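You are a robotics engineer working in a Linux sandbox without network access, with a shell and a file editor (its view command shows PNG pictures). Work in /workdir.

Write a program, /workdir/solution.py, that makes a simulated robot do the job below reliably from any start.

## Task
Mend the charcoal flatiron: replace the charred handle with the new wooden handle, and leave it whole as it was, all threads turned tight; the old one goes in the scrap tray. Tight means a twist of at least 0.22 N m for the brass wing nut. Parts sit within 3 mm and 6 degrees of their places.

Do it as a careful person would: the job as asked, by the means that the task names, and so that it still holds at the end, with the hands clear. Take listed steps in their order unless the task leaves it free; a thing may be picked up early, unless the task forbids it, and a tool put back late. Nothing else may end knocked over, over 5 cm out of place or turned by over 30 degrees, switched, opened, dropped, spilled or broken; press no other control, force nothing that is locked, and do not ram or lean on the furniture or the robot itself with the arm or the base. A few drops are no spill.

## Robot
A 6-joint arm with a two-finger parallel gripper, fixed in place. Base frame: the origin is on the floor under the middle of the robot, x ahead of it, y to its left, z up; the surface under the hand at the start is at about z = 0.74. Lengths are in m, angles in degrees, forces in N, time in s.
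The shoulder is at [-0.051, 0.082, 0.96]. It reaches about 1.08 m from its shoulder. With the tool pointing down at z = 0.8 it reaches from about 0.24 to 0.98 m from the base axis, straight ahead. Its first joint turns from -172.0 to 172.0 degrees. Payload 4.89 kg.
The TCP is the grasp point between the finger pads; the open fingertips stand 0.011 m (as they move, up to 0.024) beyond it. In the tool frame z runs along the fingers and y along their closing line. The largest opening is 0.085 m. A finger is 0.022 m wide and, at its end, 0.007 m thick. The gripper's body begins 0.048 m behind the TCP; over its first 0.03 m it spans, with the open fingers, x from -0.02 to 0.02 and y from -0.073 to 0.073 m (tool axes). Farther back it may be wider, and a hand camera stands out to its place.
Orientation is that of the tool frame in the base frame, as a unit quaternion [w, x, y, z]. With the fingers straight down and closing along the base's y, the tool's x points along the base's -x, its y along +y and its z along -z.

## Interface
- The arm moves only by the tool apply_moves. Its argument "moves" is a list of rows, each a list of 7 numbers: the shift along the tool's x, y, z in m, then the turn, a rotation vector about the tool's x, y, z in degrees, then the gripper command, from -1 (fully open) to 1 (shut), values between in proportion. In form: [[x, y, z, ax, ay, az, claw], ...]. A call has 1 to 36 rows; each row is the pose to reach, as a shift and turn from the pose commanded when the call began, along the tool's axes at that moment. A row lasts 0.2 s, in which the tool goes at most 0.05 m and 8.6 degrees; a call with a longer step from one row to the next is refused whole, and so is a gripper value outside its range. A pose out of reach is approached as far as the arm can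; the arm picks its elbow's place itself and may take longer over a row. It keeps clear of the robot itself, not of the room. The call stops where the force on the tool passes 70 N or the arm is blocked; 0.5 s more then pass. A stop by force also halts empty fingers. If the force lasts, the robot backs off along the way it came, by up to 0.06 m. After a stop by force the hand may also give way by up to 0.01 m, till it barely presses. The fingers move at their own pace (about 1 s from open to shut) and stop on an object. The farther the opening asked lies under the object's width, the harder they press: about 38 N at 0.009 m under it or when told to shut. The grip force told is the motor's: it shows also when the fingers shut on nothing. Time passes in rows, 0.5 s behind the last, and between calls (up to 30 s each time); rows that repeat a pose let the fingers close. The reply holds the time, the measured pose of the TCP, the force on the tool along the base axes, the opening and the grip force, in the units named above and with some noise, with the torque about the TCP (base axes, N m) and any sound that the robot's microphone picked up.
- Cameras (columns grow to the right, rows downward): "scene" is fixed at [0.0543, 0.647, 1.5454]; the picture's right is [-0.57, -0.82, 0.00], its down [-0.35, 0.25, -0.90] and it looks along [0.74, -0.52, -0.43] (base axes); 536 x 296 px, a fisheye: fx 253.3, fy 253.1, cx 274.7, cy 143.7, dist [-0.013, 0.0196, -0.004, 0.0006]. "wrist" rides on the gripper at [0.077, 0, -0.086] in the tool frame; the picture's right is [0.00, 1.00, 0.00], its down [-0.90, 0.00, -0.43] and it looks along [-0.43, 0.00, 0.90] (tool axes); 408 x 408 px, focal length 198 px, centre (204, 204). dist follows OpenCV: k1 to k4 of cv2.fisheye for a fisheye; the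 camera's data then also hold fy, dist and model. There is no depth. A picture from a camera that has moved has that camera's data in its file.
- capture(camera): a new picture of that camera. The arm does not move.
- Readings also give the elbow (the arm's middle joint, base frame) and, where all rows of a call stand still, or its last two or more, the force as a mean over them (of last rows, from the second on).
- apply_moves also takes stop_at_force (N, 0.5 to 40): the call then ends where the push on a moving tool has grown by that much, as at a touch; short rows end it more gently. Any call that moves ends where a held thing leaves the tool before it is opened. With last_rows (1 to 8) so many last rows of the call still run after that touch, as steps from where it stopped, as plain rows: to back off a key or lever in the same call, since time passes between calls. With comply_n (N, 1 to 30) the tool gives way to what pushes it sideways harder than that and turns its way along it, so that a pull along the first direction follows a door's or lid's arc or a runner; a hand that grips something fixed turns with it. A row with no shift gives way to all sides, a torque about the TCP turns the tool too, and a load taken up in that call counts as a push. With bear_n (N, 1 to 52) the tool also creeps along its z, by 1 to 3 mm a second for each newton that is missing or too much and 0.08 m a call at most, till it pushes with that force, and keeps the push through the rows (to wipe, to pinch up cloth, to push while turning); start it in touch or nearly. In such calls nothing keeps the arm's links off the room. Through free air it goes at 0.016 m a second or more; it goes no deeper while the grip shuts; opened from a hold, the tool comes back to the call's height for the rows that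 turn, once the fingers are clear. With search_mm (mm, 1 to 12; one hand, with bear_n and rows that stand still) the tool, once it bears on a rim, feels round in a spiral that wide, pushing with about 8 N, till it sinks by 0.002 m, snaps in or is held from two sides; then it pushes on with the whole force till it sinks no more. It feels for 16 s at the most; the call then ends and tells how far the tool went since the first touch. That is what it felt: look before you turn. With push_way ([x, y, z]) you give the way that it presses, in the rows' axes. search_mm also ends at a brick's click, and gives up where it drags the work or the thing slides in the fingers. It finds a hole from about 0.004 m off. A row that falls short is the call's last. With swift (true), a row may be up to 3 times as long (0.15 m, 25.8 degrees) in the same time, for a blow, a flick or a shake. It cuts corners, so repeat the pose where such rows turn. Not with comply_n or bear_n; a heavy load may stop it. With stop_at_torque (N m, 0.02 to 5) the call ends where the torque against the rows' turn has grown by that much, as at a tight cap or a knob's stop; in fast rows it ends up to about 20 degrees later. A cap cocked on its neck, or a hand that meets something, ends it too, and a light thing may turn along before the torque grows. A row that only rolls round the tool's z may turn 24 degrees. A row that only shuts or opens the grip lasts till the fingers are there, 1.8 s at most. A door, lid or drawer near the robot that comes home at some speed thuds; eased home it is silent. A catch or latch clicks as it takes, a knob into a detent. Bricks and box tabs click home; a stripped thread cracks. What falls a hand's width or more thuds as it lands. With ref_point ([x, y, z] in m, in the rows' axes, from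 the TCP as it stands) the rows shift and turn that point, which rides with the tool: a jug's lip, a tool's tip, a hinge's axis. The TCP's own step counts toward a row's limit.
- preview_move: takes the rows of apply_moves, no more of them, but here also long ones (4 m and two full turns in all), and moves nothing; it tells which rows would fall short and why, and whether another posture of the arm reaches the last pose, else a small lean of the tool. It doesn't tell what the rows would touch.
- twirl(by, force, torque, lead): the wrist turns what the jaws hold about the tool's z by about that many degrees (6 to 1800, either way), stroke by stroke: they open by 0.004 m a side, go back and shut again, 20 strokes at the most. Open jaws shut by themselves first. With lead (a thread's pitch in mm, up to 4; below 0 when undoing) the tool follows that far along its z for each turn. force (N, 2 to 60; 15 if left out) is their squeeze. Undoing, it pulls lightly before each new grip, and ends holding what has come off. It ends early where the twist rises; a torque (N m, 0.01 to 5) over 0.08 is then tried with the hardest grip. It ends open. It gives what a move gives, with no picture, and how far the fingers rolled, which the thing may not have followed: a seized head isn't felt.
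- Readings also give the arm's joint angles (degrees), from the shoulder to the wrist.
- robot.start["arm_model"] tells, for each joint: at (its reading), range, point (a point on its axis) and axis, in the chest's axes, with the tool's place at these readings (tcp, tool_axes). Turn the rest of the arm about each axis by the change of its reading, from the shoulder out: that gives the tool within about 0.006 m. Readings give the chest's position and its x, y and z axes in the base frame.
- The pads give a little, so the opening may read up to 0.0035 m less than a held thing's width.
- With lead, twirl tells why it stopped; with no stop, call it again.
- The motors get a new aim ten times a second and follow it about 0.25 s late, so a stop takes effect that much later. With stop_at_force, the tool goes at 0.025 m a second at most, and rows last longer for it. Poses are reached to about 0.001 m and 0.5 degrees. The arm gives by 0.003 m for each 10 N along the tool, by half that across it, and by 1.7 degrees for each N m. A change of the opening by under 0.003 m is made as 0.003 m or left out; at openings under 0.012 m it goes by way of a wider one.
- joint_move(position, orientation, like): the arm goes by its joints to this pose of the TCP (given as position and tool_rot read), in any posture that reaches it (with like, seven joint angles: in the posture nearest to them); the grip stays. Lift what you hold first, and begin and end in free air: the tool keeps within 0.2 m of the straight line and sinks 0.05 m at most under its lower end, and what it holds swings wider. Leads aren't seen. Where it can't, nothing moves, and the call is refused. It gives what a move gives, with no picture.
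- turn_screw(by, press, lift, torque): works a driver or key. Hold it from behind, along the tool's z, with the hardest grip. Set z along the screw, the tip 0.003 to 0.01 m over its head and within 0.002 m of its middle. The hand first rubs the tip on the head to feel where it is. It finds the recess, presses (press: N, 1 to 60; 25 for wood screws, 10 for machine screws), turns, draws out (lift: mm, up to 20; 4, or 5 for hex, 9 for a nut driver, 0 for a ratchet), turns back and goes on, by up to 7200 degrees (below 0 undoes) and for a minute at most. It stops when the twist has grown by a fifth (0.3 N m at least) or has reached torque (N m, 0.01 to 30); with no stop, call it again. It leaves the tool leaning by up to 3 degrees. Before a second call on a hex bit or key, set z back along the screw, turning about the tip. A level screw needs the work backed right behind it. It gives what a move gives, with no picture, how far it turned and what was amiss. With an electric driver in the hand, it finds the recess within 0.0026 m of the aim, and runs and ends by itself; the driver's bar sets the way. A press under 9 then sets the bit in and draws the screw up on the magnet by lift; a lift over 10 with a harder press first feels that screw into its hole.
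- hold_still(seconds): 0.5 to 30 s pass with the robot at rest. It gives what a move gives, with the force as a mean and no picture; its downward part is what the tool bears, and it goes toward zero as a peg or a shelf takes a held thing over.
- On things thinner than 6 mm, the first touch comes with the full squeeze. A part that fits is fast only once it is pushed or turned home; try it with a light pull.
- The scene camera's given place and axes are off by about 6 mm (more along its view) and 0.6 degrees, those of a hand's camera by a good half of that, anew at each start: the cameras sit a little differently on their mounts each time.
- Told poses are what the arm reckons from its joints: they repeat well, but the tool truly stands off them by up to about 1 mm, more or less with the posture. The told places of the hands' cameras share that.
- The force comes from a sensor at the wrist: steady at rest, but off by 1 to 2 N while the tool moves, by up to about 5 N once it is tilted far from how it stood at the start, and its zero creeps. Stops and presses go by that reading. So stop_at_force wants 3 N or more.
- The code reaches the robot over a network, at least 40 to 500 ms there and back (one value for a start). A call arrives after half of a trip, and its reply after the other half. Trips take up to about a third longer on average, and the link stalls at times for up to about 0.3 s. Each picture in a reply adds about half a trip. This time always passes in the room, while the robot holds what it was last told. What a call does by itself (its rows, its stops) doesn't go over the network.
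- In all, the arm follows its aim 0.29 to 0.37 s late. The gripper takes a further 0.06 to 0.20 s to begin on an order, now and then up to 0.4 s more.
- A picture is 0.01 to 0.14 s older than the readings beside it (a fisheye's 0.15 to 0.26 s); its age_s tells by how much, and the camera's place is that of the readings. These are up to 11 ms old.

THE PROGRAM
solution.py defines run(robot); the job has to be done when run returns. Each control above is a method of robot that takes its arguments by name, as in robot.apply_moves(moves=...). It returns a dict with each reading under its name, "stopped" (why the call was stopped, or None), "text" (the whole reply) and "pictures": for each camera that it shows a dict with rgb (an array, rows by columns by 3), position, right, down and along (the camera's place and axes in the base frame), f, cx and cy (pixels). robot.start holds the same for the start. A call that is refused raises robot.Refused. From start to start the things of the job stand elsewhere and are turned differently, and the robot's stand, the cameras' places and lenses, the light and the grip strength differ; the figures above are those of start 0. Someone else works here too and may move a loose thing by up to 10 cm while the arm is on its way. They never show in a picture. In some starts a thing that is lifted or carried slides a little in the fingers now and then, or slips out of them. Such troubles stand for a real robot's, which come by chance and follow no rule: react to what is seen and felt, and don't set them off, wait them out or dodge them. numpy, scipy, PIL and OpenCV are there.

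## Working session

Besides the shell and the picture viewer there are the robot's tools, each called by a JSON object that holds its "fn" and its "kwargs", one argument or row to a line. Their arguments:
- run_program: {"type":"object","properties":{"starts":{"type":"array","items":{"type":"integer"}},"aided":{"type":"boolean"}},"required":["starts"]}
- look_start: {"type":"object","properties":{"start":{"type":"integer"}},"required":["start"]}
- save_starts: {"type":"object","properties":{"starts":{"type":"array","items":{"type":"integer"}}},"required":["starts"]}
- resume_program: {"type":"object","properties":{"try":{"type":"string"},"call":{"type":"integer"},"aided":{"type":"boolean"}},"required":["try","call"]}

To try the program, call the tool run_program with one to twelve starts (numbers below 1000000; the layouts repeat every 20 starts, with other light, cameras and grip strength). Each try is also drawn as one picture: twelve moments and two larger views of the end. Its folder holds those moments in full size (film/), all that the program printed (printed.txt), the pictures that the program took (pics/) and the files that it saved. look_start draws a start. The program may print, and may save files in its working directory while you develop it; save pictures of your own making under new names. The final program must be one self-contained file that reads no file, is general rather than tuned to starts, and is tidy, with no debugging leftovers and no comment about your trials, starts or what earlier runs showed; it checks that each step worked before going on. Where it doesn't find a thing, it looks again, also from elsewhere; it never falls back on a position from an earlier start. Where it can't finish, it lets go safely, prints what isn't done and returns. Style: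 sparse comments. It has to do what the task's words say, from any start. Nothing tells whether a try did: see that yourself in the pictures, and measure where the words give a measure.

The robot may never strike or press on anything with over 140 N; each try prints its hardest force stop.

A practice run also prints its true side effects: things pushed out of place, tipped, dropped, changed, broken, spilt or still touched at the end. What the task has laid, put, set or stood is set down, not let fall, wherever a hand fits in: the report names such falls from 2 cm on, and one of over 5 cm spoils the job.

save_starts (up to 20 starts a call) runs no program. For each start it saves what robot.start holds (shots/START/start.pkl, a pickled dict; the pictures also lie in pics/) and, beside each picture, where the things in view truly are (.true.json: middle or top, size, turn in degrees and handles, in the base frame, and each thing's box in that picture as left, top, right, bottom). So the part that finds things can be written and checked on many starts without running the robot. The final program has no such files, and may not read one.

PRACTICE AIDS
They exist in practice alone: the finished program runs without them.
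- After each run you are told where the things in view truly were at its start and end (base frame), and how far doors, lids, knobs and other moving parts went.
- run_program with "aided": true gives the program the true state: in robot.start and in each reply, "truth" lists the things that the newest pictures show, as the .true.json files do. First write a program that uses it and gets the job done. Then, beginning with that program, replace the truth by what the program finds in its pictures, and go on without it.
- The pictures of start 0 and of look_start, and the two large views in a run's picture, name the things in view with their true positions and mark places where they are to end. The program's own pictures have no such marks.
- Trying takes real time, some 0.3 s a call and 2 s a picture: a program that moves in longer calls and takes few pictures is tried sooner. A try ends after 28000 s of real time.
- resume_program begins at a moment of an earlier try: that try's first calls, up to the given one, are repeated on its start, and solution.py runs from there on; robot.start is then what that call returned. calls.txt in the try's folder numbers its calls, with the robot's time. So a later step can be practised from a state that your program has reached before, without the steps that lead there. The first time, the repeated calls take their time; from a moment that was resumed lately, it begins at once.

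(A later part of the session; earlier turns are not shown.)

```bash
cd /workdir && cat src/c_bench.py
```

```text
# ---------------------------------------------------------------- finding, picking and placing

LOOSE = (8, 8, 8, 8, 8, 8)
BOARD_SURROUNDS = (0.49, 0.30)


def low_grip(yaw, lean=0, p=(0, 0, 0)):
    """The tool with its pads over a point of a surface and its fingertips just clear of it."""
    R = tool_down(yaw, lean=lean).R
    dip = FINGERTIP * np.cos(np.radians(lean)) + 0.011 * abs(np.sin(np.radians(lean)))
    return Pose(R, at_height(-R @ PADS, dip + 0.002) + p)


def base_of(body, up=UP):
    """The frame of the face that a thing would lie on, in the thing's own frame."""
    if body.shape is NUT:
        return Pose()
    roll = max((0, 90, 180, 270), key=lambda roll: body.R @ rotation(roll, 0, 0) @ UP @ up)
    return rolled(Pose(), roll) @ Pose(p=(HANDLE_TOP - HANDLE_WIDTH) / 2 * UP * (roll % 180 > 0))


def centre(body):
    return body.world(HANDLE_CORE)


def stands(handle):
    return abs(handle.R[2, 0]) > 0.95


def squared(held):
    """The pads turn a thing till one of its axes lies along their closing line."""
    axis = held.R[:, np.argmax(abs(held.R[1]))]
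    turn = np.cross(axis, [0, np.sign(axis[1]), 0])
    return Pose(rotation(*np.degrees(turn)) @ held.R, held.p)


def straightened(tool, point):
    """Takes a slight lean out of a tool pose, about a point in the tool frame."""
    if tool.tilt < 177:
        return tool
    upright = tool_down(tool.yaw + 180)
    return Pose(upright.R, tool.world(point) - upright.world(point))


def eased(tool):
    return tool if tool.tilt > 148 else tool_down(tool.yaw + 180, tool.p)


class Bench:
    """What is known of the things on the table, and the hand's ways of seeing and moving them."""

    def __init__(self, robot):
        self.arm = Arm(robot)
        self.iron = self.board = self.tray = None
        self.loose = []
        self.held = None  # a body in the tool frame

    def stud(self, x, height=HANDLE_END):
        return self.iron.world([x, 0, height])

    def fittings(self, iron):
        return [Body(NUT, iron @ Pose(p=[x, 0, HANDLE_END])) for x in STUDS] + [Body(OLD, iron)]

    def bulk(self):
        return [Body(HULL, self.iron), Body(FIXTURES, self.iron)]

    def hiding(self, body):
        return self.bulk() if body.p[2] < self.iron.p[2] - LID_DROP - 0.015 else []

    def outward(self):
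        across = self.iron.R[:, 1]
        return across * np.sign(across @ (self.iron.p - self.arm.shoulder))

    def floor_at(self, p):
        step = TRAY_FLOOR if self.tray and self.tray.covers(p) else 0 if self.board.covers(p) else -BOARD_THICKNESS
        return at_height(p, self.board.p[2] + step)

    def others(self, body):
        return [other for other in self.loose
                if not body or other.shape is not body.shape or (body.shape is NUT and apart(other.p, body.p) > 0.02)]

    def note(self, body):
        self.loose = self.others(body) + [body]

    # ------------------------------------------------------------ getting about

    def clearance(self, points, besides=None):
        things = self.bulk() + self.others(besides) + ([Body(TRAY_WALLS, self.tray)] if self.tray else [])
        return np.min([thing.distance(points) for thing in things], 0)

    def room(self, tool, width, besides=None):
        """The least gaps from the hand and its load to the things around, and to the table or board."""
        points, radii = self.arm.balls(tool, width)
        if not self.board:
            return 1, tool.p[2] - TABLE_GUESS - 0.25
        floor = np.minimum(points[:, 2] - self.board.p[2] + BOARD_THICKNESS, self.board.distance(points)) - radii
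        if self.held:
            line = np.linspace(-1, 1, 9)[:, None] * [self.held.shape.high[:, 0].max() - 0.012, 0, 0] + HANDLE_CORE
            points, radii = np.vstack([points, (tool @ self.held).world(line)]), np.r_[radii, [0.015] * 9]
        return np.min(self.clearance(points, besides) - radii), floor.min()

    def passable(self, tool, width):
        load = (tool @ self.held).world(np.vstack(self.held.shape.parts))[:, 2].min() if self.held else np.inf
        return (self.arm.reaches(tool, 0, 0) and min(self.room(tool, width)) > 0.025
                and (not self.held or load > self.board.p[2] + 0.025))

    def travel(self, goal, width=None):
        """Up, across and down to the goal, by the lowest way that is clear."""
        arm, start = self.arm, self.arm.aim
        if np.linalg.norm(goal.p - start.p) < 0.02 and np.linalg.norm(rotation_vector(start.R.T @ goal.R)) < 15:
            return arm.move(goal, width)
        widest = max(arm.opening, width or 0)
        ends = [[end for end in (pose.raised(0.02 * k) for k in range(16))
                 if all(self.passable(step, widest) for step in [end, *between(end, eased(end))])]
                for pose in (start, goal)]
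        inward = level(bearing(arm.shoulder - (start.p + goal.p) / 2)).R[:, 0]
        bows = (0 * UP, 0.04 * UP, 0.04 * UP + 0.15 * inward)
        for a, b in sorted(product(*ends), key=lambda pair: pair[0].p[2] + pair[1].p[2]):
            for extra_turn, bow in product((0, -360 * np.sign(wrap(b.yaw - a.yaw))), bows):
                across = [*between(eased(a), eased(b), 0.04, extra_turn, bow)]
                if all(self.passable(step, widest) for step in across):
                    if a.p[2] > start.p[2]:
                        arm.move(a)
                    arm.follow([*between(a, eased(a)), *across, *between(eased(b), b)], width)
                    if b.p[2] > goal.p[2]:
                        arm.move(goal)
                    return
        raise Mishap('there is no clear way for the hand')

    def choose(self, options, width, besides=None):
        """Of (cost, tool poses, anything more), the cheapest that the hand gets to, if there is one."""
        best, least = None, np.inf
        for option in sorted(options, key=lambda option: option[0]):
            cost, tools = option[:2]
            if cost >= least:
                break
            way = [tool.backed(back).raised(lift) for back, lift in ((0, 0), (0.025, 0), (0.05, 0), (0.05, 0.06))
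                   for tool in tools]
            if all(self.arm.reaches(pose) for pose in way):
                things, floor = np.min([self.room(pose, width, besides) for pose in way], 0)
                stretched = not all(self.arm.reaches(pose, 0.03) for pose in way)
                cost += 40 * max(0, 0.015 - things) + stretched + np.ptp([self.arm.roll_at(t) for t in tools]) / 400
                if things > 0 and floor > -0.001 and cost < least:
                    best, least = option[1:], cost
        return best

    # ------------------------------------------------------------ looking

    def look_from(self, yaw, p, width=FULL):
        """Looks down from as near to this place as the arm reaches."""
        arm, pose = self.arm, tool_down(yaw, p)
        for _ in range(60):
            if abs(arm.roll_at(pose)) > ROLL_LIMIT - 2:
                pose = pose @ level(-15 * np.sign(arm.roll_at(pose)))
            elif not arm.reaches(pose):
                pose.p[:2] += 0.02 * (arm.shoulder - pose.p)[:2]
        self.travel(pose, width)
        return arm.look()

    def look_at(self, point, yaw, slant, distance):
        """Looks at a point toward about this yaw and slant from the vertical, along a free line of sight."""
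        options = []
        for swing, tip, back in product(range(-180, 180, 20), {slant, min(slant, 30), 15, 0}, (0, 0.04, 0.09, 0.15)):
            sight = rotation(0, 0, yaw + swing) @ rotation(0, -tip, 0) @ UP * (distance + back)
            tool = tool_down(yaw + swing, lean=min(0, 20 - tip))
            tool.p = point + sight - tool.R @ self.arm.eye.p
            blocked = Body(HULL, self.iron).distance(point + np.linspace(0.1, 1, 20)[:, None] * sight).min() < 0.003
            options.append((abs(swing) / 90 + abs(slant - tip) / 40 + 6 * back + 3 * blocked, [tool]))
        if not (best := self.choose(options, FULL)):
            raise Mishap('there is no place to look from')
        self.travel(best[0][0], FULL)
        return self.arm.look()

    def spot_iron(self, view, near, span, height_slack):
        for iron in view.spots(IRON, Pose(p=near), (span, span), 0.35):
            fit([view], self.fittings(iron) + [iron], {iron: (10, 10, height_slack, 0, 0, 8)}, (10, 6, 4))
            fit([view], self.fittings(iron) + [iron], {iron: (3, 3, height_slack, 0, 0, 2)}, (4, 2))
            if iron.support > 0.7:
                return iron

    def find_iron(self):
        arm, board_height = self.arm, TABLE_GUESS + BOARD_THICKNESS
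        sweep, view = bearing(arm.aim.p - arm.shoulder), arm.look()
        for k in range(12):
            rows, columns = np.nonzero(view.likeness(teal) > 0.8)
            if len(rows) > 200 and k % 4 < 3:
                place = np.median(view.cast(np.column_stack([columns, rows]), board_height), 0)
            else:
                sweep += 45 if sweep < 90 else -200
                place = level(sweep, arm.shoulder).world([0.6, 0, 0])
            self.swing_to(bearing(place - arm.shoulder))
            view = self.look_from(bearing(place - arm.shoulder), at_height(place, TABLE_GUESS + 0.3))
            if iron := self.spot_iron(view, at_height(view.tool.p, board_height + POST_HEIGHT), 0.3, 20):
                self.iron = iron
                return True
        raise Mishap('no flatiron is in sight')

    def swing_to(self, direction):
        """Goes round the shoulder, not across it."""
        arm = self.arm
        while abs(left := direction - bearing(arm.aim.p - arm.shoulder)) > 60:
            turn = level(50 * np.sign(left), arm.shoulder)
            self.travel(turn @ Pose(arm.aim.R, arm.aim.p - arm.shoulder))

    def overview(self, along=0.0, across=0.0):
        outward = self.outward()
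        return self.look_from(bearing(outward), self.iron.world([along, 0, 0.168]) + (across - 0.03) * outward)

    def survey(self, height_slack=0):
        """Looks over the board and notes where the iron, the board and the things on it are."""
        view = self.overview()
        iron = self.spot_iron(view, self.iron.p, 0.2, height_slack)
        if not iron:
            height = self.iron.p[2]
            self.find_iron()
            self.iron.p[2] = height
            raise Mishap('the flatiron was not in its place')
        self.iron, floor = iron, iron.raised(-POST_HEIGHT)
        guesses = islice(view.spots(BOARD, floor, (0.2, 0.2), 0.2), 1)
        board = best_fit([view], BOARD, guesses, (20, 20, 0, 0, 0, 8), self.bulk(), (14, 8, 4, 2))
        self.board = board if board.support > 0.6 else self.board
        if not self.board:
            raise Mishap('the work board was not made out')
        self.tray = next(self.detect(view, TRAY, 0.45), self.tray)
        if not any(stands(body) or self.seated(body) for body in self.loose if body.shape is NEW):
            for handle in islice(self.detect(view, NEW), 1):
                self.note(handle)
        for nut in self.detect(view, NUT):
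            self.note(nut)
        return view

    def overviews(self):
        yield self.survey()
        for along, across in ((0.2, 0), (0.15, 0.14), (-0.15, 0.14), (-0.2, 0), (-0.1, -0.14), (0.15, -0.14)):
            yield self.overview(along, across)

    def detect(self, view, shape, least=0.28):
        handles = [body for body in self.loose if body.shape is NEW and shape is NUT]
        return view.spots(shape, self.board, BOARD_SURROUNDS, least, self.bulk() + handles)

    def track_iron(self, view, in_front=()):
        iron = Body(IRON, self.iron)
        fit([view], [*in_front, *self.fittings(iron), iron], {iron: (2, 2, 0, 0, 0, 1)})
        if iron.support < 0.6:
            raise Mishap('the flatiron has moved')
        self.iron = iron

    def calibrate(self):
        """Finds the camera's true pose on the hand from four views, and the iron's height by touch."""
        arm = self.arm
        views = [self.survey(height_slack=20)]
        iron, board = self.iron, self.board
        for wrist, x in ((-135, -0.06), (-45, 0.06), (45, 0.06), (135, -0.06)):
            place = self.stud(x, 0.085)
            views.append(self.look_from(arm.roll_at(tool_down(0, place)) - wrist, place))
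        bodies = self.fittings(iron) + [iron, board]
        fit(views, bodies, {iron: (8, 8, 8, 0, 0, 3), board: (8, 8, 8, 0, 0, 3), arm.eye: (5, 5, 2, 1, 1, 1)})
        above = Pose(arm.aim.R, self.stud(0, 0.085))
        arm.move(above, SHUT)
        arm.move(Pose(above.R, self.stud(0, HANDLE_TOP + FINGERTIP + 0.018)), settle=3)
        arm.tare()
        touched = arm.touch(0.036)
        height = arm.tool.p[2] - HANDLE_TOP - FINGERTIP - 0.0004
        arm.move(above)
        if touched:
            iron.p[2], board.p[2] = height, height - POST_HEIGHT
            fit(views, bodies, {iron: (8, 8, 0, 0, 0, 3), board: (8, 8, 0, 0, 0, 3), arm.eye: (5, 5, 9, 1, 1, 1)})
        if not touched or iron.support < 0.8:
            raise Mishap('the views and the touch do not agree')
        self.loose = [Body(OLD, iron)]
        return True

    def seated(self, handle):
        ends = self.iron.local(handle.world([[x, 0, 0] for x in STUDS]))
        return handle.tilt < 12 and np.all(abs(abs(ends) - [STUDS[1], 0, 0]) < 3 * MM)

    def examine_handle(self, handle):
        """Looks at a handle from two sides, which tells its pose and which way up it lies."""
        away = bearing(handle.p - self.arm.shoulder)
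        yaw = away + wrap(bearing(handle.R[:, 2 if stands(handle) else 0]) - away, 180)
        views = [self.look_at(centre(handle), yaw + side, 45, 0.18) for side in (-60, 60)]
        traced = trace_handle(views, handle, self.hiding(handle))
        guesses = [rolled(pose, angle) for pose in (traced, handle) for angle in range(0, 360, 45)]
        return best_fit(views, handle.shape, guesses, LOOSE, self.hiding(traced))

    def find_handle(self, shape):
        """Examines the likeliest places first, looking over the board from ever new sides."""
        tried = []
        for view in self.overviews():
            guesses = [body for body in self.loose if body.shape is shape] + list(self.detect(view, shape))
            for drop in (0, LID_DROP):
                guesses += islice(view.spots(shape, self.iron.raised(-drop), (0.07, 0.05), 0.3), 1)
            fitted = [best_fit([view], shape, [guess], LOOSE, self.hiding(guess)) for guess in guesses]
            for _, guess in sorted(zip(fitted, guesses), key=lambda pair: -pair[0].support)[:3]:
                if all(np.linalg.norm(centre(guess) - p) > 0.02 for p in tried):
                    tried.append(centre(guess))
                    handle = self.examine_handle(guess)
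                    if handle.support > 0.68:
                        self.note(handle)
                        return handle
        raise Mishap(f'the {shape.name} is not in sight')

    def examine_nut(self, rough):
        """Looks closely at a brass spot. Gives the nut there, upright or on its side, or None."""
        floor = Pose(p=self.floor_at(rough.p))
        view = self.look_at(rough.p, bearing(rough.p - self.arm.shoulder), 15, 0.15)
        self.loose = self.others(rough)
        for spot in view.spots(NUT, floor, (0.025, 0.025), 0.25, self.bulk()):
            p = self.floor_at(spot.p)
            guesses = [level(yaw, p) for yaw in range(0, 180, 20)]
            upright = best_fit([view], NUT, guesses, (4, 4, 0, 0, 0, 12), self.bulk())
            guesses = [level(yaw, p) @ Pose(rotation(99, 0, 0), [0, 0.007, 0.0079]) for yaw in range(0, 360, 20)]
            fallen = best_fit([view], NUT, guesses, (4, 0, 4, 0, 12, 4), self.bulk())
            self.note(max(upright, fallen, key=lambda nut: nut.support))
            return self.loose[-1]

    def nut_on_lid(self):
        return None

    def nut_on(self, x, view):
        guesses = [level(self.iron.yaw + yaw, self.stud(x, HANDLE_END + lift))
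                   for yaw in range(0, 180, 20) for lift in (0, 0.005)]
        nut = best_fit([view], NUT, guesses, (0.4, 0.4, 2, 0, 0, 12), reaches=(5, 3, 2))
        return nut if nut.support > 0.4 else None

    def look_at_stud(self, x):
        view = self.look_from(bearing(self.outward()), self.stud(x, 0.07), WIDE)
        self.arm.tare()
        self.track_iron(view)
        return self.nut_on(x, view)

    def look_at_held(self):
        """Measures how the held thing sits in the fingers now."""
        arm, held = self.arm, self.held
        view = arm.look()
        if not arm.gripping:
            raise Mishap(f'the {held.shape.name} slipped out')
        arm.tare()
        axes = abs(held.R.T)
        slack = np.r_[axes @ [4, 1, 3], axes @ [0, 4, 1.5]]
        pads, slide = Pose(p=PADS), 0.003 if held.shape is NUT else 0.008
        seen = Body(held.shape, Pose())
        for shifts, leans in (([0], [0]), (range(-4, 5), [0, -10, 10, -22, 22])):
            guesses = [view.tool @ pads @ Pose(rotation(0, lean, 0), [slide * shift, 0, 0]) @ pads.inverse() @ held
                       for shift in shifts for lean in leans]
            other = best_fit([view], held.shape, guesses, slack)
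            seen = other if other.support > seen.support + 0.06 else seen
            if seen.support > 0.8:
                break
        if seen.support < 0.48:
            raise Mishap(f'the {held.shape.name} was not made out in the fingers')
        self.held = Body(held.shape, view.tool.inverse() @ seen)
        return view, seen

    # ------------------------------------------------------------ picking and placing

    def take(self, body, tool, shut, blind=False):
        """Grips the body with the tool at this pose, after a last look from just above it, and lifts it."""
        arm, axes = self.arm, abs(body.R.T)
        self.travel(tool.backed(0.05), WIDER if blind else WIDE)
        if not blind:
            slack = np.r_[axes @ [3, 3, 1], axes @ [0, 0, 4]]
            seen = best_fit([arm.look()], body.shape, [body], slack, self.hiding(body))
            if seen.support < 0.5 or apart(seen.p, body.p) > 0.008:
                raise Mishap(f'the {body.shape.name} has moved')
            tool, body = seen @ body.inverse() @ tool, seen
            arm.move(tool.backed(0.045))
        arm.move(tool, step=0.004, stop_at_force=6)
        if np.linalg.norm(arm.aim.p - tool.p) > 0.012:
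            raise Mishap(f'the fingers met something beside the {body.shape.name}')
        arm.jaws(shut)
        if not arm.gripping:
            raise Mishap(f'the fingers missed the {body.shape.name}')
        held = arm.tool.inverse() @ body
        self.held, self.loose = Body(body.shape, held if blind else squared(held)), self.others(body)
        self.lift()

    def lift(self):
        arm = self.arm
        way = arm.aim.raised(0.03) if arm.aim.tilt > 145 else arm.aim.backed(0.04)
        if stopped := arm.move(way, step=0.005, stop_at_force=12):
            raise Mishap(stopped)

    def set_down(self, tool):
        """Lowers the held thing onto what lies under it at this pose of the tool, and lets go."""
        arm = self.arm
        self.travel(tool.raised(0.035))
        arm.move(tool.raised(0.03), settle=3)
        arm.tare()
        if not arm.touch(0.055, step=2.5 * MM):
            raise Mishap('nothing was felt under the held thing')
        placed = Body(self.held.shape, arm.tool @ self.held)
        if arm.tool.p[2] > tool.p[2] + 0.008:
            self.loose.append(Body(NUT, Pose(p=self.floor_at(placed.p))))
            raise Mishap('the held thing touched too early')
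        self.let_go()
        self.note(placed)
        return placed

    def let_go(self):
        arm, self.held = self.arm, None
        arm.move(arm.aim.raised(0.7 * MM))
        arm.jaws(max(WIDE, arm.opening))
        arm.move(arm.aim.backed(0.06), step=0.012)

    def natural_grip(self):
        """The tool in the frame of the surface that the held thing will lie on."""
        return (self.held @ base_of(self.held, -UP)).inverse()

    def put_aside(self, grip=None, regrips=()):
        """Sets the held thing on an open part of the board, with the tool at `grip` over the place."""
        arm, grip, options = self.arm, grip or self.natural_grip(), []
        corners = Body(self.held.shape, grip @ self.held).corners() * [1, 1, 0]
        outline = np.vstack([corners[hull_order(corners[:, :2] / MM)], np.zeros(3)])
        for x, y, yaw in product(np.linspace(-0.29, 0.29, 25), np.linspace(-0.1, 0.1, 7), range(0, 360, 30)):
            place = self.board @ level(yaw, [x, y, 0])
            footprint, tool = place.world(outline), place @ grip
            if self.board.covers(footprint, 0.008) and not (self.tray and self.tray.covers(place.p)):
                cost = (10 * max(0, 0.085 - self.clearance(footprint).min()) + apart(place.p, arm.aim.p)
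                        + apart(place.p, arm.shoulder) + abs(arm.roll_at(tool) - arm.wrist) / 2000)
                options.append((cost, [tool] + [place @ regrip for regrip in regrips]))
        if not (best := self.choose(options, WIDE)):
            raise Mishap(f'there is no free place for the {self.held.shape.name}')
        self.set_down(best[0][0])

    def withdraw(self):
        """Puts down what the hand holds and takes the hand clear."""
        arm, troubles = self.arm, (Mishap, self.arm.robot.Refused)
        for _ in range(3):
            with suppress(*troubles):
                if self.held and arm.gripping:
                    self.lift()
                    with suppress(Mishap):
                        self.look_at_held()
                    if arm.gripping:
                        self.put_aside()
        with suppress(*troubles):
            if self.held and arm.gripping:
                arm.touch(arm.aim.p[2] - self.board.p[2], step=0.004)
        self.held = None
        with suppress(*troubles):
            arm.jaws(max(WIDE, arm.opening))
            if self.iron and arm.aim.p[2] < self.stud(0, 0.08)[2]:
                arm.move(arm.aim.backed(0.05), step=0.005, stop_at_force=12)
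```

```bash
cd /workdir && cat src/d_job.py src/e_dev.py x_drop.py lg.sh fits.sh dv.py
```

```text
# ---------------------------------------------------------------- the job

NUT_GRIP = 0.0285  # of the TCP above a nut's foot
WING_LAG = 24  # degrees that the wings trail a grip on the hub
START_ANGLE = 28  # a nut started with its wings at this angle ends tight with them along the handle
TIGHT = 0.36


def handle_grips(handle, leans, shifts=(0, -0.025, 0.025)):
    """Each grip's cost, the tool's pose, and that pose in the frame of the face opposite to the hand."""
    base = handle if stands(handle) else handle @ base_of(handle)
    for yaw, lean, shift, lift in product((0, 180), leans, shifts, (0, 0.002, 0.004)):
        grip = low_grip(yaw, lean, [shift, 0, lift])
        if (base @ grip).tilt > 125:
            yield abs(lean) / 50 + 20 * abs(shift) + 100 * lift, straightened(base @ grip, PADS), grip


class Job(Bench):
    def run(self):
        steps = [('finding the flatiron', self.find_iron), ('measuring it', self.calibrate)]
        steps += [('taking a wing nut off', lambda x=x: self.remove_nut(x)) for x in STUDS]
        steps += [('putting the charred handle in the tray', self.scrap_old_handle),
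                  ('fitting the new handle', self.fit_new_handle)]
        steps += [('screwing a wing nut on tight', lambda x=x: self.fit_nut(x)) for x in STUDS]
        steps += [('checking that the charred handle lies in the tray', self.scrap_old_handle)]
        for k, (name, step) in enumerate(steps):
            if not self.attempt(name, step):
                print('Not done:', '; '.join(name for name, _ in steps[k:]))
                return
        print('The flatiron is mended.')

    def attempt(self, name, step):
        """Repeats a step, each time from an empty hand, till it reports its end."""
        mishaps = 0
        for _ in range(24):
            try:
                if step():
                    return True
            except (Mishap, self.arm.robot.Refused) as mishap:
                print(f'While {name}: {mishap}')
                self.withdraw()
                if (mishaps := mishaps + 1) == 10:
                    break
        return False

    # ------------------------------------------------------------ the wing nuts

    def stroke(self, nut, sense, most, by_hub=False, pull=0.0):
        """Grips the nut anew and turns it; sense 1 tightens. Returns the nut's new pose and the angle."""
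        arm = self.arm
        back = arm.aim.yaw - nut.yaw - (0 if by_hub else 90)
        start = wrap(sense * (arm.wrist + back) + ROLL_LIMIT - 90, 180) - ROLL_LIMIT + 90
        back, angle = sense * start - arm.wrist, min(most, ROLL_LIMIT - start)
        end, shut = back + sense * angle, SHUT if by_hub else PINCH
        x, y, z = arm.aim.local(nut.p + NUT_GRIP * UP)
        rows = [[0, 0, 0, 0, 0, 0, WIDE], [x, y, z, 0, 0, 0, WIDE]]
        rows += [[x, y, z, 0, 0, a, WIDE] for a in [*roll_steps(0, back), back]]
        rows += [[x, y, z, 0, 0, back, shut], [x, y, z - pull, 0, 0, back, shut]]
        rows += [[x, y, z - pull, 0, 0, a, shut] for a in [*roll_steps(back, end), end, end, end]]
        arm.run(rows)
        recentred = nut.p + at_height(np.clip(arm.force, -6, 6) * 0.08 * MM, -sense * angle / 360 * PITCH)
        return level(nut.yaw - sense * angle, recentred), angle

    def wings_held(self):
        return self.arm.gripping and self.arm.opening > 0.0335

    def let_go_and_look(self, x):
        self.arm.jaws(WIDE)
        self.arm.move(Pose(self.arm.aim.R, self.stud(x, 0.06)))
        view = self.arm.look()
        self.arm.tare()
        self.track_iron(view)
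        nut = self.nut_on(x, view)
        if not nut:
            raise Mishap('the wing nut was not made out on its stud')
        return nut

    def remove_nut(self, x):
        arm = self.arm
        self.survey()
        nut = self.look_at_stud(x)
        if not nut:
            return not self.nut_on(x, self.look_from(self.iron.yaw, self.stud(x, 0.07), WIDE))
        self.stroke(nut, -1, WING_LAG + 40, by_hub=True)
        nut = self.let_go_and_look(x)
        for _ in range(2 * THREAD_TURNS + 6):
            nut, _ = self.stroke(nut, -1, 180, pull=2 * MM)
            if not self.wings_held():
                raise Mishap('the fingers slid off the wings')
            if not arm.bear(-2, 4.5 * MM):
                break
            arm.move(Pose(arm.aim.R, nut.p + NUT_GRIP * UP))
        else:
            raise Mishap('the wing nut does not come off')
        if arm.move(arm.aim.raised(0.015), step=2 * MM, stop_at_force=8) and arm.force[2] < -4:
            raise Mishap('the wing nut is still on its thread')
        self.held = Body(NUT, tool_down(90, NUT_GRIP * UP).inverse())
        arm.move(arm.aim.raised(0.015))
        self.look_at_held()
        self.put_aside()
        return True

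    def find_nut(self, near):
        """Looks closely at each brass spot in turn, the nearest first, and at the iron's lid."""
        tried = []
        for k, view in enumerate(self.overviews()):
            spots = [body for body in self.loose if body.shape is NUT] + list(self.detect(view, NUT))
            for rough in sorted(spots, key=lambda nut: apart(nut.p, near)):
                if all(apart(rough.p, p) > 0.02 for p in tried):
                    tried.append(rough.p)
                    nut = self.examine_nut(rough)
                    if nut and (nut.support > 0.6 or self.board.covers(nut.p, -0.03)):
                        return nut
            if k % 3 == 0 and (nut := self.nut_on_lid()):
                return nut
        raise Mishap('no loose wing nut is in sight')

    def take_nut(self, near):
        """Takes an upright nut by its wings, or else brings one nearer to lying that way; tells which it did."""
        nut = self.find_nut(near)
        if nut.support > 0.6 and nut.tilt < 45:
            options = [(0, [nut @ tool_down(yaw, NUT_GRIP * UP)]) for yaw in (90, -90)]
            if best := self.choose(options, WIDE, nut):
                self.take(nut, best[0][0], PINCH)
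                return True
        elif nut.support > 0.6:
            tips = self.floor_at(nut.world([0, 0, 0.010])) - 2 * MM * UP
            if best := self.choose([(0, [low_grip(bearing(-nut.R[:, 2]), -12, tips)])], WIDE, nut):
                self.take(nut, best[0][0], PINCH)
                self.put_aside(low_grip(0, 62))
                return False
        self.free_nut(nut)
        return False

    def free_nut(self, nut):
        """Grips a nut any way that the fingers fit, and sets it down in the open."""
        middle = nut.world([0, 0, 0.007])
        lid = self.iron.p[2] - LID_DROP
        spot = at_height(middle, lid) if middle[2] > lid else self.floor_at(middle)
        options = [(abs(lean) / 100 + 30 * abs(aside), [level(yaw, spot) @ low_grip(0, lean, [aside, 0, 0])])
                   for yaw, lean, aside in product(range(0, 360, 15), (0, 12, -12, -25, 30, 60), (0, -0.007, 0.007))]
        if not (best := self.choose(options, WIDER, nut)):
            raise Mishap('the fingers do not fit round the wing nut')
        self.take(Body(NUT, Pose(p=spot)), best[0][0], SHUT, blind=True)
        self.put_aside()

    def start_nut(self, x):
        """Sets the held nut on the stud and turns it till the thread holds. Returns its pose and the angle."""
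        arm = self.arm
        for _ in range(3):
            tool = level(self.iron.yaw + START_ANGLE, self.stud(x, STUD_HEIGHT)) @ self.held.inverse()
            wings = START_ANGLE + (0 if -ROLL_LIMIT < arm.roll_at(tool) < 180 - ROLL_LIMIT else 180)

            def on_stud():
                nut = level(self.iron.yaw + wings, self.stud(x, STUD_HEIGHT))
                return straightened(nut @ self.held.inverse(), self.held.p)

            self.travel(on_stud().raised(0.012))
            view, seen = self.look_at_held()
            self.track_iron(view, [seen])
            if seen.tilt > 12 or abs(self.held.p[0]) > 0.006 or not self.wings_held():
                raise Mishap('the wing nut sits askew in the fingers')
            arm.move(on_stud().raised(0.005))
            if not arm.touch(0.012, force=3, step=MM):
                raise Mishap('the stud was not felt under the wing nut')
            angle, axis, start = min(150, ROLL_LIMIT - arm.wrist), self.stud(x), arm.aim
            arc = [start.inverse() @ level(-a, axis) @ Pose(start.R, start.p - axis)
                   for a in [*np.linspace(0, angle, 20)[1:], angle, angle]]
            arm.run([[*step.p, *rotation_vector(step.R), PINCH] for step in arc])
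            pressed = arm.aim
            if arm.bear(-2.5, 7.5 * MM):
                arm.move(pressed.raised(MM))
                self.held = None
                return level(self.iron.yaw + wings - angle, self.stud(x, STUD_HEIGHT - 1.4 * MM)), angle
        raise Mishap('the thread does not catch')

    def tighten(self, x):
        """Turns the nut by its hub till it is tight, and on to where the wings lie along the handle if that is near."""
        arm = self.arm
        for _ in range(2 * THREAD_TURNS + 4):
            nut = self.let_go_and_look(x)
            self.stroke(nut, 1, 10, by_hub=True)
            while arm.gripping and arm.wrist < ROLL_LIMIT - 3:
                to_line = (arm.aim.yaw + WING_LAG - self.iron.yaw) % 180
                if arm.twist > TIGHT and (arm.twist > 0.75 or not 2 < to_line < 25):
                    return
                step = 20 if arm.twist < 0.12 else np.clip(to_line, 2, 7)
                arm.roll(min(step, ROLL_LIMIT - arm.wrist), settle=2)
        raise Mishap('the wing nut does not get tight')

    def fit_nut(self, x):
        arm = self.arm
        self.survey()
        nut = self.look_at_stud(x)
        if nut and nut.p[2] > self.stud(x)[2] + 4 * MM:
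            self.remove_nut(x)
            return False
        if not nut:
            if not self.take_nut(self.stud(x)):
                return False
            nut, turned = self.start_nut(x)
            while (left := 360 * THREAD_TURNS - 40 - turned) > 30:
                nut, angle = self.stroke(nut, 1, min(180, left))
                turned += angle
                if not self.wings_held() or arm.twist > 0.15:
                    break
        self.tighten(x)
        if abs(self.let_go_and_look(x).p[2] - self.stud(x)[2]) > 2.5 * MM:
            raise Mishap('the wing nut is not down on the handle')
        return True

    # ------------------------------------------------------------ the handles

    def take_handle(self, handle, targets):
        """Takes the handle for one of the targets and returns that, or else only moves it into the open."""
        options = [(cost, [tool, target @ grip], target) for target in targets
                   for cost, tool, grip in handle_grips(handle, (0, -15, 15, -25, 30))]
        if not (best := self.choose(options, WIDE, handle)):
            return self.free_handle(handle)
        self.take(handle, best[0][0], SHUT)
        return best[1]

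    def free_handle(self, handle):
        """Lays a handle down in the open; one that stands is gripped from its top side, to lie upright."""
        grips = handle_grips(handle, [45] if stands(handle) else (0, -15, 15, 30), (0, -0.025, 0.025, -0.06, 0.06))
        if not (best := self.choose([(cost, [tool]) for cost, tool, _ in grips], WIDE, handle)):
            return self.push_clear(handle)
        self.take(handle, best[0][0], SHUT)
        self.look_at_held()
        self.put_aside()

    def push_clear(self, handle):
        """Pushes a handle along its length, out of a place where the fingers do not fit round it."""
        arm, options = self.arm, []
        hands = [(abs(lean) / 200 + abs(tip) / 100 + 20 * abs(aside),
                  Pose(rotation(0, tip, 0), [0, aside, MM + abs(tip) / 8 * MM]) @ low_grip(side, lean))
                 for side, lean, tip, aside in product((90, -90), (0, 12, -12, 25), (0, -25, 25), (0, -0.007, 0.007))]
        for yaw, way in product((0, 180), (0.04, 0.08, 0.12, 0.16)):
            track = level(handle.yaw + yaw, centre(handle))
            line = track.world([[x - HANDLE_HALF_LENGTH, 0, 0] for x in np.linspace(-0.024, way - 0.008, 5)])
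            height = max([self.floor_at(p)[2] for p in line] + [handle.corners()[:, 2].min()])
            moved = track.world([[way, 0, 0], [way + HANDLE_HALF_LENGTH, 0, 0]])
            room = np.minimum(self.clearance(moved, handle), 0.08)
            if room.min() > 0.012:
                cost = way - 20 * room[0] + (not self.board.covers(moved[0]))
                options += [(cost + more, [level(track.yaw, at_height(p, height)) @ hand for p in line])
                            for more, hand in hands]
        if not (best := self.choose(options, SHUT, handle)):
            raise Mishap(f'the fingers do not fit round the {handle.shape.name}')
        first, *_, last = best[0]
        self.travel(first.backed(0.05), SHUT)
        arm.move(first, step=0.004, stop_at_force=6)
        if np.linalg.norm(arm.aim.p - first.p) < 0.008:
            arm.move(Pose(arm.aim.R, arm.aim.p + last.p - first.p), step=0.005, stop_at_force=8)
        arm.move(arm.aim.backed(0.05), step=0.012)

    def in_tray(self, handle):
        return self.tray.covers(handle.corners()) and handle.corners()[:, 2].max() < self.tray.p[2] + 0.04

    def scrap_old_handle(self):
        arm = self.arm
        handle = self.find_handle(OLD)
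        if not self.tray:
            self.tray = next((tray for view in self.overviews() for tray in self.detect(view, TRAY, 0.45)), None)
            raise Mishap('the tray was not in sight')
        if self.in_tray(handle):
            self.overview()
            return True
        if self.seated(handle):
            handle = Body(OLD, self.iron)
        if target := self.take_handle(handle, [self.tray @ level(yaw, TRAY_FLOOR * UP) for yaw in (90, -90)]):
            self.travel((target @ self.natural_grip()).raised(0.09))
            view, seen = self.look_at_held()
            tray = next(view.spots(TRAY, self.tray, (0.12, 0.12), 0.3, [seen, *self.bulk()]), None)
            if not tray:
                raise Mishap('the tray has moved')
            yaw, self.tray = target.yaw + wrap(tray.yaw + 90 - target.yaw, 180), tray
            self.set_down(level(yaw, tray.p + TRAY_FLOOR * UP) @ self.natural_grip())
        return False

    def stand_on_end(self, handle):
        """A handle that lies wrong is stood on its end, where it can be gripped from its top side."""
        options = [(cost, [tool]) for cost, tool, _ in handle_grips(handle, (-20, -30))]
        if not (best := self.choose(options, WIDE, handle)):
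            return self.free_handle(handle)
        self.take(handle, best[0][0], SHUT)
        self.look_at_held()
        upper_end = np.sign(self.held.R[0, 0])
        standing = Pose(rotation(0, -90 * upper_end, 0), HANDLE_HALF_LENGTH * UP) @ Pose(p=-HANDLE_CORE)
        self.put_aside(standing @ self.held.inverse(), [standing @ low_grip(0 if upper_end > 0 else 180, 45)])

    def fit_new_handle(self):
        arm = self.arm
        handle = self.find_handle(NEW)
        if self.seated(handle):
            return True
        if not stands(handle) and base_of(handle).tilt > 45:
            self.stand_on_end(handle)
            return False
        target = self.take_handle(handle, [self.iron @ level(yaw) for yaw in (0, 180)])
        if not target:
            return False
        flip = level(wrap(target.yaw - self.iron.yaw))

        def on_posts():
            return straightened(self.iron @ flip @ self.held.inverse(), self.held.p)

        if abs(arm.opening - HANDLE_WIDTH) > 1.2 * MM:
            raise Mishap('the new handle sits askew in the fingers')
        for search in (False, True):
            self.travel(on_posts().raised(STUD_HEIGHT + 0.012))
            view, seen = self.look_at_held()
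            self.track_iron(view, [seen])
            tool = on_posts()
            arm.move(tool.raised(STUD_HEIGHT + 0.005))
            arm.touch(STUD_HEIGHT + 0.01, force=5, step=2 * MM)
            if search and arm.tool.p[2] > tool.p[2] + 0.012:
                arm.run([[0, 0, 0, 0, 0, 0, SHUT]] * 4, bear_n=8, search_mm=3, push_way=list(-UP @ arm.aim.R))
                arm.aim = arm.tool
            elif 0.003 < arm.tool.p[2] - tool.p[2] < 0.015:
                arm.bear(10, 0.015)
            if arm.tool.p[2] < tool.p[2] + 0.005:
                break
            arm.move(arm.aim.raised(0.025), step=0.005)
        else:
            raise Mishap('the new handle does not go over the studs')
        arm.move(Pose(arm.aim.R, at_height(arm.aim.p, arm.tool.p[2])))
        self.let_go()
        self.note(Body(NEW, self.iron))
        return False


def run(robot):
    Job(robot).run()


# ================================================================ development wrapper
import pickle, sys, time, traceback
_log = open('log.txt', 'w'); _shots = []; _truth = [None]
def log(*a): print(*a, file=_log, flush=True)
def _who():
    f = sys._getframe(2); names = []
    while f:
        if isinstance(f.f_locals.get('self'), (Job, Arm)) and f.f_code.co_name not in ('run', 'attempt', 'wrapped'): names.append(f.f_code.co_name)
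        f = f.f_back
    return '.'.join(reversed(names))
def _fmt(b):
    if b is None: return 'None'
    s = f"{b.shape.name} p{np.round(b.p*1000,1)} y{b.yaw:.1f} t{b.tilt:.1f} s{b.support:.2f}"
    c = b.world(np.mean([np.vstack(b.shape.parts).min(0), np.vstack(b.shape.parts).max(0)], 0))
    T = [t for t in (_truth[0] or []) if b.shape.name.split()[0] in t['name'] and 'centre' in t]
    if T and b.support:
        t = min(T, key=lambda t: np.linalg.norm(c - t['centre'])); s += f"  TRUE d{np.round((c-t['centre'])*1000,1)} y{t['yaw']} t{t['tilt']}"
    return s
class _Robot:
    def __init__(s, robot):
        s.r, s.Refused, s.start, s.n = robot, robot.Refused, dict(robot.start), 0
        if 'arm_model' not in s.start:
            s.start = dict(robot.hold_still(seconds=0.5)); s.start['arm_model'] = {'point': [[0.06, 0, 0]]}
            s.start['pictures'] = robot.capture(camera='wrist')['pictures']
        s.last = s.start
    def __getattr__(s, name):
        def call(**kw):
            r = getattr(s.r, name)(**kw); s.n += 1
            if name == 'capture':
                _truth[0] = r.get('truth'); _shots.append(dict(s.last, pictures=r['pictures'], truth=r.get('truth'), tag=_who()))
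                log(f'#{s.n} SHOT {len(_shots)-1} {_who()}')
            else:
                s.last = r
                extra = [l.replace("the force on the tool changed by as much as was asked; the commanded pose now lies on the row's line, as far along as the tool got", 'force')[:200] for l in r['text'].split('\n') if l.split(':')[0] not in ('t','position','tool_rot','contact_force','moment','opening','grip_force','joint angles','elbow','chest position','chest axes','mean force',"joints allow a turn about the tool's z of")]
                if name != 'hold_still':
                    w, x, y, z = r['tool_rot']; P = Pose(Rotation.from_quat([x, y, z, w]).as_matrix(), r['position'])
                    log(f"#{s.n} t{r['t']:.0f} {_who()} p{np.round(P.p*1000,1)} y{wrap(P.yaw+180):.1f} l{180-P.tilt:.1f} j{r['joint angles'][6]:.0f} F{np.round(np.array(r.get('mean force', r['contact_force'])),1)} M{r['moment'][2]} o{r['opening']*1000:.1f} g{r['grip_force']:.0f}", *extra)
            return r
        return call
_best_fit = best_fit
def best_fit(views, shape, guesses, *a, **k):
    b = _best_fit(views, shape, guesses, *a, **k); log('      fit', _fmt(b)); return b
def _wrap(name):
    f = getattr(Job, name)
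    def wrapped(self, *a, **k):
        try: return f(self, *a, **k)
        except Mishap as e: log('!!!! MISHAP', name, e); raise
        finally:
            if name in ('calibrate', 'track_iron', 'survey') and self.iron: log('      iron', _fmt(self.iron), '| tray', _fmt(self.tray))
            if name == 'calibrate': log('      eye', self.arm.eye.R.tolist(), self.arm.eye.p.tolist()); _eyes.append((self.arm.eye.R, self.arm.eye.p, self.iron.R, self.iron.p.copy()))
            if name == 'look_at_held': log('      held', np.round(self.held.p*1000,1), np.round(rotation_vector(self.held.R),1))
    setattr(Job, name, wrapped)
_eyes = []
for _n in ('calibrate', 'track_iron', 'survey', 'look_at_held', 'remove_nut', 'fit_nut', 'scrap_old_handle', 'fit_new_handle', 'find_iron'): _wrap(_n)
def main(job): job.run()
#EXTRA
def run(robot):
    r = _Robot(robot)
    try: main(Job(r))
    except Exception: traceback.print_exc(file=sys.stdout)
    finally:
        print('t', r.last['t']); pickle.dump(dict(shots=_shots, eyes=_eyes), open('shots.pkl', 'wb'))
def drop(job, rng, xs, ys):
    arm = job.arm
    for _ in range(50):
        p = job.iron.world([rng.uniform(*xs), rng.uniform(*ys), 0.095])
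        tool = tool_down(rng.uniform(0, 360) if rng.random() < .5 else job.iron.yaw + rng.choice([0, 180]), p, rng.uniform(-15, 15)) @ Pose(rotation(rng.uniform(-12, 12), 0, 0))
        if arm.reaches(tool, 0.03): break
    job.travel(tool); job.held = None; arm.jaws(0.06); log('==== DROP', np.round(job.iron.local(p) * 1000))
def main(job):
    seed = int(job.arm.robot.start['pictures']['wrist']['rgb'].sum()); rng = np.random.default_rng(seed)
    job.attempt('find', job.find_iron); job.attempt('cal', job.calibrate)
    def hstep():
        h = job.find_handle(NEW)
        if not stands(h) and base_of(h).tilt > 45: job.stand_on_end(h); return False
        if not job.take_handle(h, [job.iron @ level(a, [0.25, 0, -0.05]) for a in (0, 180)]): return False
        log('==== GOT HANDLE', job.arm.opening); drop(job, rng, (0.05, 0.25), (-0.07, 0.07)); return True
    def nstep():
        job.survey()
        if not job.take_nut(job.iron.p): return False
        job.look_at_held(); log('==== GOT NUT', job.arm.opening); drop(job, rng, (0.0, 0.22), (-0.07, 0.07)); return True
    def timed(step):
        def f():
            if job.arm.reading['t'] > 620: raise SystemError('time')
            return step()
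        return f
    print('mode', 'handle' if seed % 2 else 'nut')
    if seed % 2 == 0: job.attempt('rm', lambda: job.remove_nut(STUDS[1]))
    with suppress(SystemError):
        while job.attempt('test', timed(hstep if seed % 2 else nstep)): print('ok', job.arm.reading['t'])
#!/bin/bash
# lg.sh run from to [width]: condensed log
sed -E 's/<lambda>\.//; s/\.look_from//; s/\.overviews//; s/\.overview//; s/ \| tray.*//; s/; the commanded pose is now the measured one//; s/\.travel(\.move)?\.follow//; s/\.follow//; s/\.move//; s/ M-?0\.0[0-9]? / /; s/  +/ /g; s/\[ /[/g; s/[a-z_]+\.([a-z_]+\.[a-z_]+ p\[)/\1/g; s/[a-z_]+\.([a-z_]+\.[a-z_]+ p\[)/\1/g' runs/$1/log.txt | grep -n "" | sed -n "$2,$3p" | grep -v "work board\|iron flatiron\|SHOT.*survey" | grep -E "${5:-.}" | cut -c1-${4:-150}
#!/bin/bash
# results of examinations
grep -n -A1 "SHOT.*examine_handle" runs/$1/log.txt | grep " fit " | sed -E 's/ +/ /g; s/fit (new|charred) handle//' | cut -c1-120
import pickle, numpy as np, cv2, importlib
from core import *
import core
def load(run):
    d=pickle.load(open(f'runs/{run}/shots.pkl','rb')); return d
def view(d,i):
    x=d['shots'][i]; w,a,b,c=x['tool_rot']
    tool=Pose(Rotation.from_quat([a,b,c,w]).as_matrix(),x['position'])
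    if d['eyes']: eye=Pose(d['eyes'][0][0],d['eyes'][0][1])
    else:
        p=x['pictures']['wrist']; eye=tool.inverse()@Pose(np.column_stack([p[k] for k in('right','down','along')]),p['position'])
    return View(x['pictures']['wrist'],tool,x['opening'],eye)
def iron(d): return Body(IRON,Pose(d['eyes'][0][2],d['eyes'][0][3]))
def truth(d,i,name): return [t for t in d['shots'][i]['truth'] if name in t['name'] and 'centre' in t]
def crop(v,bodies,c=None,half=40,k=8,pts=True,raw=None):
    im=np.clip(v.rgb if raw is None else raw,0,255).astype(np.uint8)
    if im.ndim==2: im=np.dstack([im]*3)
    if c is None: c=v.project(bodies[0].corners()).mean(0)
    x0,y0=int(c[0]-half),int(c[1]-half)
    M=np.float32([[k,0,-x0*k+(k-1)/2],[0,k,-y0*k+(k-1)/2]])
    out=cv2.warpAffine(im,M,(2*half*k,2*half*k),flags=cv2.INTER_NEAREST)
    for b in bodies:
        p,n=v.outline(b,v.screens)
        if len(p)==0: continue
        px=v.project(b.world(p)); f,s=v.edges(px,n,b.shape.hue,2)
        for q,ff,nn,ss in zip(px,f,n,s):
            ok=ss>14 and abs((ff-q)@nn)<0.7
            cv2.circle(out,tuple(np.int32(q*k+M[:,2])),2,(0,255,0) if ok else (255,0,0) if ss>14 else (255,0,255),-1)
    return out
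def tile(ims,cols=3,name='my/m.png'):
    h=max(i.shape[0] for i in ims); w=max(i.shape[1] for i in ims); rows=-(-len(ims)//cols)
    o=np.zeros((rows*h,cols*w,3),np.uint8)
    for k,i in enumerate(ims): o[k//cols*h:k//cols*h+i.shape[0],k%cols*w:k%cols*w+i.shape[1]]=i
    cv2.imwrite(name,o[...,::-1])
```

```bash
cd /workdir && ls runs | tail -30; for s in 1 4 7 9 10 12 15 2 6 17; do echo "== $s"; cat runs/015_start$s/printed.txt | cut -c1-160 | uniq -c; done
```

```text
012_start16
012_start18
012_start2
012_start3
012_start5
012_start7
012_start8
012_start9
013_start0
013_start1
013_start14
013_start7
014_start15
014_start16
014_start18
014_start2
014_start3
014_start5
014_start6
014_start8
015_start1
015_start10
015_start12
015_start15
015_start17
015_start2
015_start4
015_start6
015_start7
015_start9
== 1
      1 mode handle
      1 ok 84.7
      1 ok 128.0
      1 ok 172.7
      1 ok 216.1
     10 While test: the new handle has moved
      1 t 622.5
== 4
      1 mode handle
      1 ok 78.3
      8 While test: the arm fell short
      1 t 665.0
== 7
      1 mode handle
      1 ok 87.1
      1 ok 136.7
      1 While test: stopped in row 7: the held thing left the tool; the commanded pose is now the measured one
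      1 ok 337.4
      1 ok 378.1
      1 ok 415.4
     10 While test: the flatiron was not in its place
      1 t 552.6
== 9
      1 mode handle
      1 ok 93.7
      1 ok 142.3
      1 While test: the new handle has moved
      2 While test: the new handle is not in sight
      1 While test: the new handle has moved
      1 t 622.3
== 10
      1 mode handle
      1 ok 85.0
      1 While test: the new handle has moved
      1 ok 168.9
      1 While test: stopped in row 15: the held thing left the tool; the commanded pose is now the measured one
      1 While test: the held thing touched too early
      1 While test: stopped in row 10: the held thing left the tool; the commanded pose is now the measured one
      1 ok 437.4
      6 While test: the fingers do not fit round the new handle
      1 t 628.5
== 12
      1 mode handle
      1 ok 81.7
      1 ok 122.5
      1 ok 165.3
      1 ok 222.4
      1 ok 435.0
      3 While test: the new handle has moved
      1 t 657.0
== 15
      1 mode handle
      1 ok 100.6
      1 ok 143.8
      1 ok 300.7
      1 While test: the new handle has moved
      1 While test: the arm fell short
      1 ok 497.7
      1 ok 552.2
      2 While test: the new handle is not in sight
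      1 t 683.9
== 2
      1 mode nut
      1 While test: stopped in row 6: the held thing left the tool; the commanded pose is now the measured one
      1 ok 261.8
      1 While test: the held thing slipped out
      1 ok 395.9
      1 While test: the held thing slipped out
      1 t 654.3
== 6
      1 mode nut
      1 ok 245.9
      2 While test: stopped in row 3: the force on the tool changed by as much as was asked; the commanded pose now lies on the row's line, as far along as the tool got
      1 While test: stopped in row 3: the held thing left the tool; the commanded pose is now the measured one
      1 While test: the fingers missed the wing nut
      5 While test: the wing nut has moved
      1 t 639.8
== 17
      1 mode nut
      1 ok 234.8
      1 While test: the fingers missed the wing nut
      1 ok 570.1
      1 t 657.8
```

```bash
cd /workdir && grep -n "MISHAP\|====" runs/015_start1/log.txt | head -20; grep -n "DROP" runs/015_start1/log.txt | tail -1; L=$(grep -n "DROP" runs/015_start1/log.txt | tail -1 | cut -d: -f1); ./lg.sh 015_start1 $L $((L+110)) 170 "fit|SHOT|put_aside|set_down|held"
```

```text
44:==== GOT HANDLE 0.0281
48:==== DROP [196. -45.  95.]
71:==== GOT HANDLE 0.0281
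74:==== DROP [108.  32.  95.]
94:==== GOT HANDLE 0.0281
99:==== DROP [152. -42.  95.]
122:==== GOT HANDLE 0.0281
126:==== DROP [222. -44.  95.]
126:==== DROP [222. -44.  95.]
131: fit new handle p[183.4 -638.1 750.4] y-164.6 t3.3 s0.91 TRUE d[-7. -2.6 -1.3] y15.0 t180
132: fit new handle p[183.4 -638.1 750.4] y-164.6 t3.3 s0.91 TRUE d[-7. -2.6 -1.3] y15.0 t180
136:#122 SHOT 25 find_handle.examine_handle.look_at.look
140:#127 SHOT 26 find_handle.examine_handle.look_at.look
141: fit new handle p[189.2 -634.9 772. ] y-165.0 t179.9 s0.93 TRUE d[-0.8 0.1 -0.3] y15.0 t180
144:#131 SHOT 27 stand_on_end.take.look
145: fit new handle p[189.6 -635.2 771.9] y-164.9 t179.9 s0.95 TRUE d[-0.4 -0.2 -0.4] y15.0 t180
150:#137 SHOT 28 stand_on_end.look_at_held.look
151: fit new handle p[190.1 -635. 801. ] y-164.8 t179.8 s0.94 TRUE d[0.1 -0. -1.3] y15.0 t180
152: held [-2.8 -0.2 9.8] [-0. 20. -0.]
153:#138 t258 put_aside.set_down p[184.5 -636.5 949.2] y15.2 l20.1 j-114 F[-0.7 0.6 -0.6] o28.1 g37
154:#139 t262 put_aside.set_down p[185.7 -538.3 873.5] y60.2 l70.1 j-160 F[-0.1 -1.5 -0.9] o28.1 g36
155:#140 t264 put_aside.set_down p[184.8 -539.3 868. ] y60.2 l70.1 j-161 F[0.4 -2. -1.2] M-0.14 o28.1 g36
156:#141 t267 set_down.touch p[184.9 -539.3 838.6] y60.1 l70.0 j-161 F[0.3 -2.5 -0.5] M-0.14 o28.1 g37 stopped in row 13: force
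158:#143 t270 set_down.let_go p[184.8 -539.2 838.6] y60.2 l70.2 j-160 F[-0.1 -2.4 2.3] M-0.1 o28.1 g37
160:#145 t273 set_down.let_go p[213.4 -490.4 857.9] y59.8 l70.2 j-156 F[-0.5 -1.9 -0.7] o46.7 g0
167: fit new handle p[181.4 -546.3 831.9] y122.8 t89.9 s0.88 TRUE d[0. -0. -1.1] y-101.0 t90
168: fit new handle p[103.9 -554.7 754.8] y-178.7 t8.1 s0.37 TRUE d[-71.9 -1.2 -68. ] y-101.0 t90
170:#153 SHOT 30 find_handle.examine_handle.look_at.look
173:#157 SHOT 31 find_handle.examine_handle.look_at.look
174: fit new handle p[181.1 -545.9 831.8] y-94.9 t90.2 s0.71 TRUE d[0.1 0.1 -1.2] y-101.0 t90
178:#162 SHOT 32 take_handle.free_handle.take.look
179: fit new handle p[180.9 -545.8 832.5] y-95.1 t90.2 s0.32 TRUE d[-0.1 0.2 -0.6] y-101.0 t90
187: fit new handle p[181.6 -545.9 832.2] y-134.8 t90.1 s0.90 TRUE d[0.3 0.3 -0.9] y-101.0 t90
188: fit new handle p[104.7 -555.5 752.3] y-178.2 t1.3 s0.28 TRUE d[-71.1 -0.6 -70.4] y-101.0 t90
190:#171 SHOT 34 find_handle.examine_handle.look_at.look
193:#175 SHOT 35 find_handle.examine_handle.look_at.look
194: fit new handle p[180.9 -545.8 831.6] y-55.2 t90.2 s0.71 TRUE d[-0.3 0.3 -1.4] y-101.0 t90
198:#180 SHOT 36 take_handle.free_handle.take.look
199: fit new handle p[181.4 -545.2 831.9] y-55.4 t90.2 s0.30 TRUE d[0.4 0.9 -1.1] y-101.0 t90
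207: fit new handle p[181.7 -546.5 831.7] y-172.5 t90.1 s0.89 TRUE d[0.4 -0.3 -1.3] y-101.0 t90
208: fit new handle p[105.3 -555.5 753.6] y-178.7 t5.9 s0.37 TRUE d[-70.4 -1.6 -69.1] y-101.0 t90
210:#189 SHOT 38 find_handle.examine_handle.look_at.look
213:#193 SHOT 39 find_handle.examine_handle.look_at.look
214: fit new handle p[180.7 -545.8 831.8] y-58.2 t90.2 s0.68 TRUE d[-0.4 0.2 -1.2] y-101.0 t90
218:#198 SHOT 40 take_handle.free_handle.take.look
219: fit new handle p[181.2 -545.6 832.2] y-58.4 t90.2 s0.31 TRUE d[0.2 0.3 -0.8] y-101.0 t90
227: fit new handle p[181.9 -545.8 832.1] y151.8 t90.0 s0.90 TRUE d[0.5 0.4 -0.9] y-101.0 t90
228: fit new handle p[106.2 -553.8 754.7] y-178.9 t9.4 s0.34 TRUE d[-69.8 -0.5 -68.1] y-101.0 t90
230:#207 SHOT 42 find_handle.examine_handle.look_at.look
233:#211 SHOT 43 find_handle.examine_handle.look_at.look
234: fit new handle p[181. -545.8 831.7] y-80.3 t90.2 s0.72 TRUE d[-0.1 0.2 -1.3] y-101.0 t90
```

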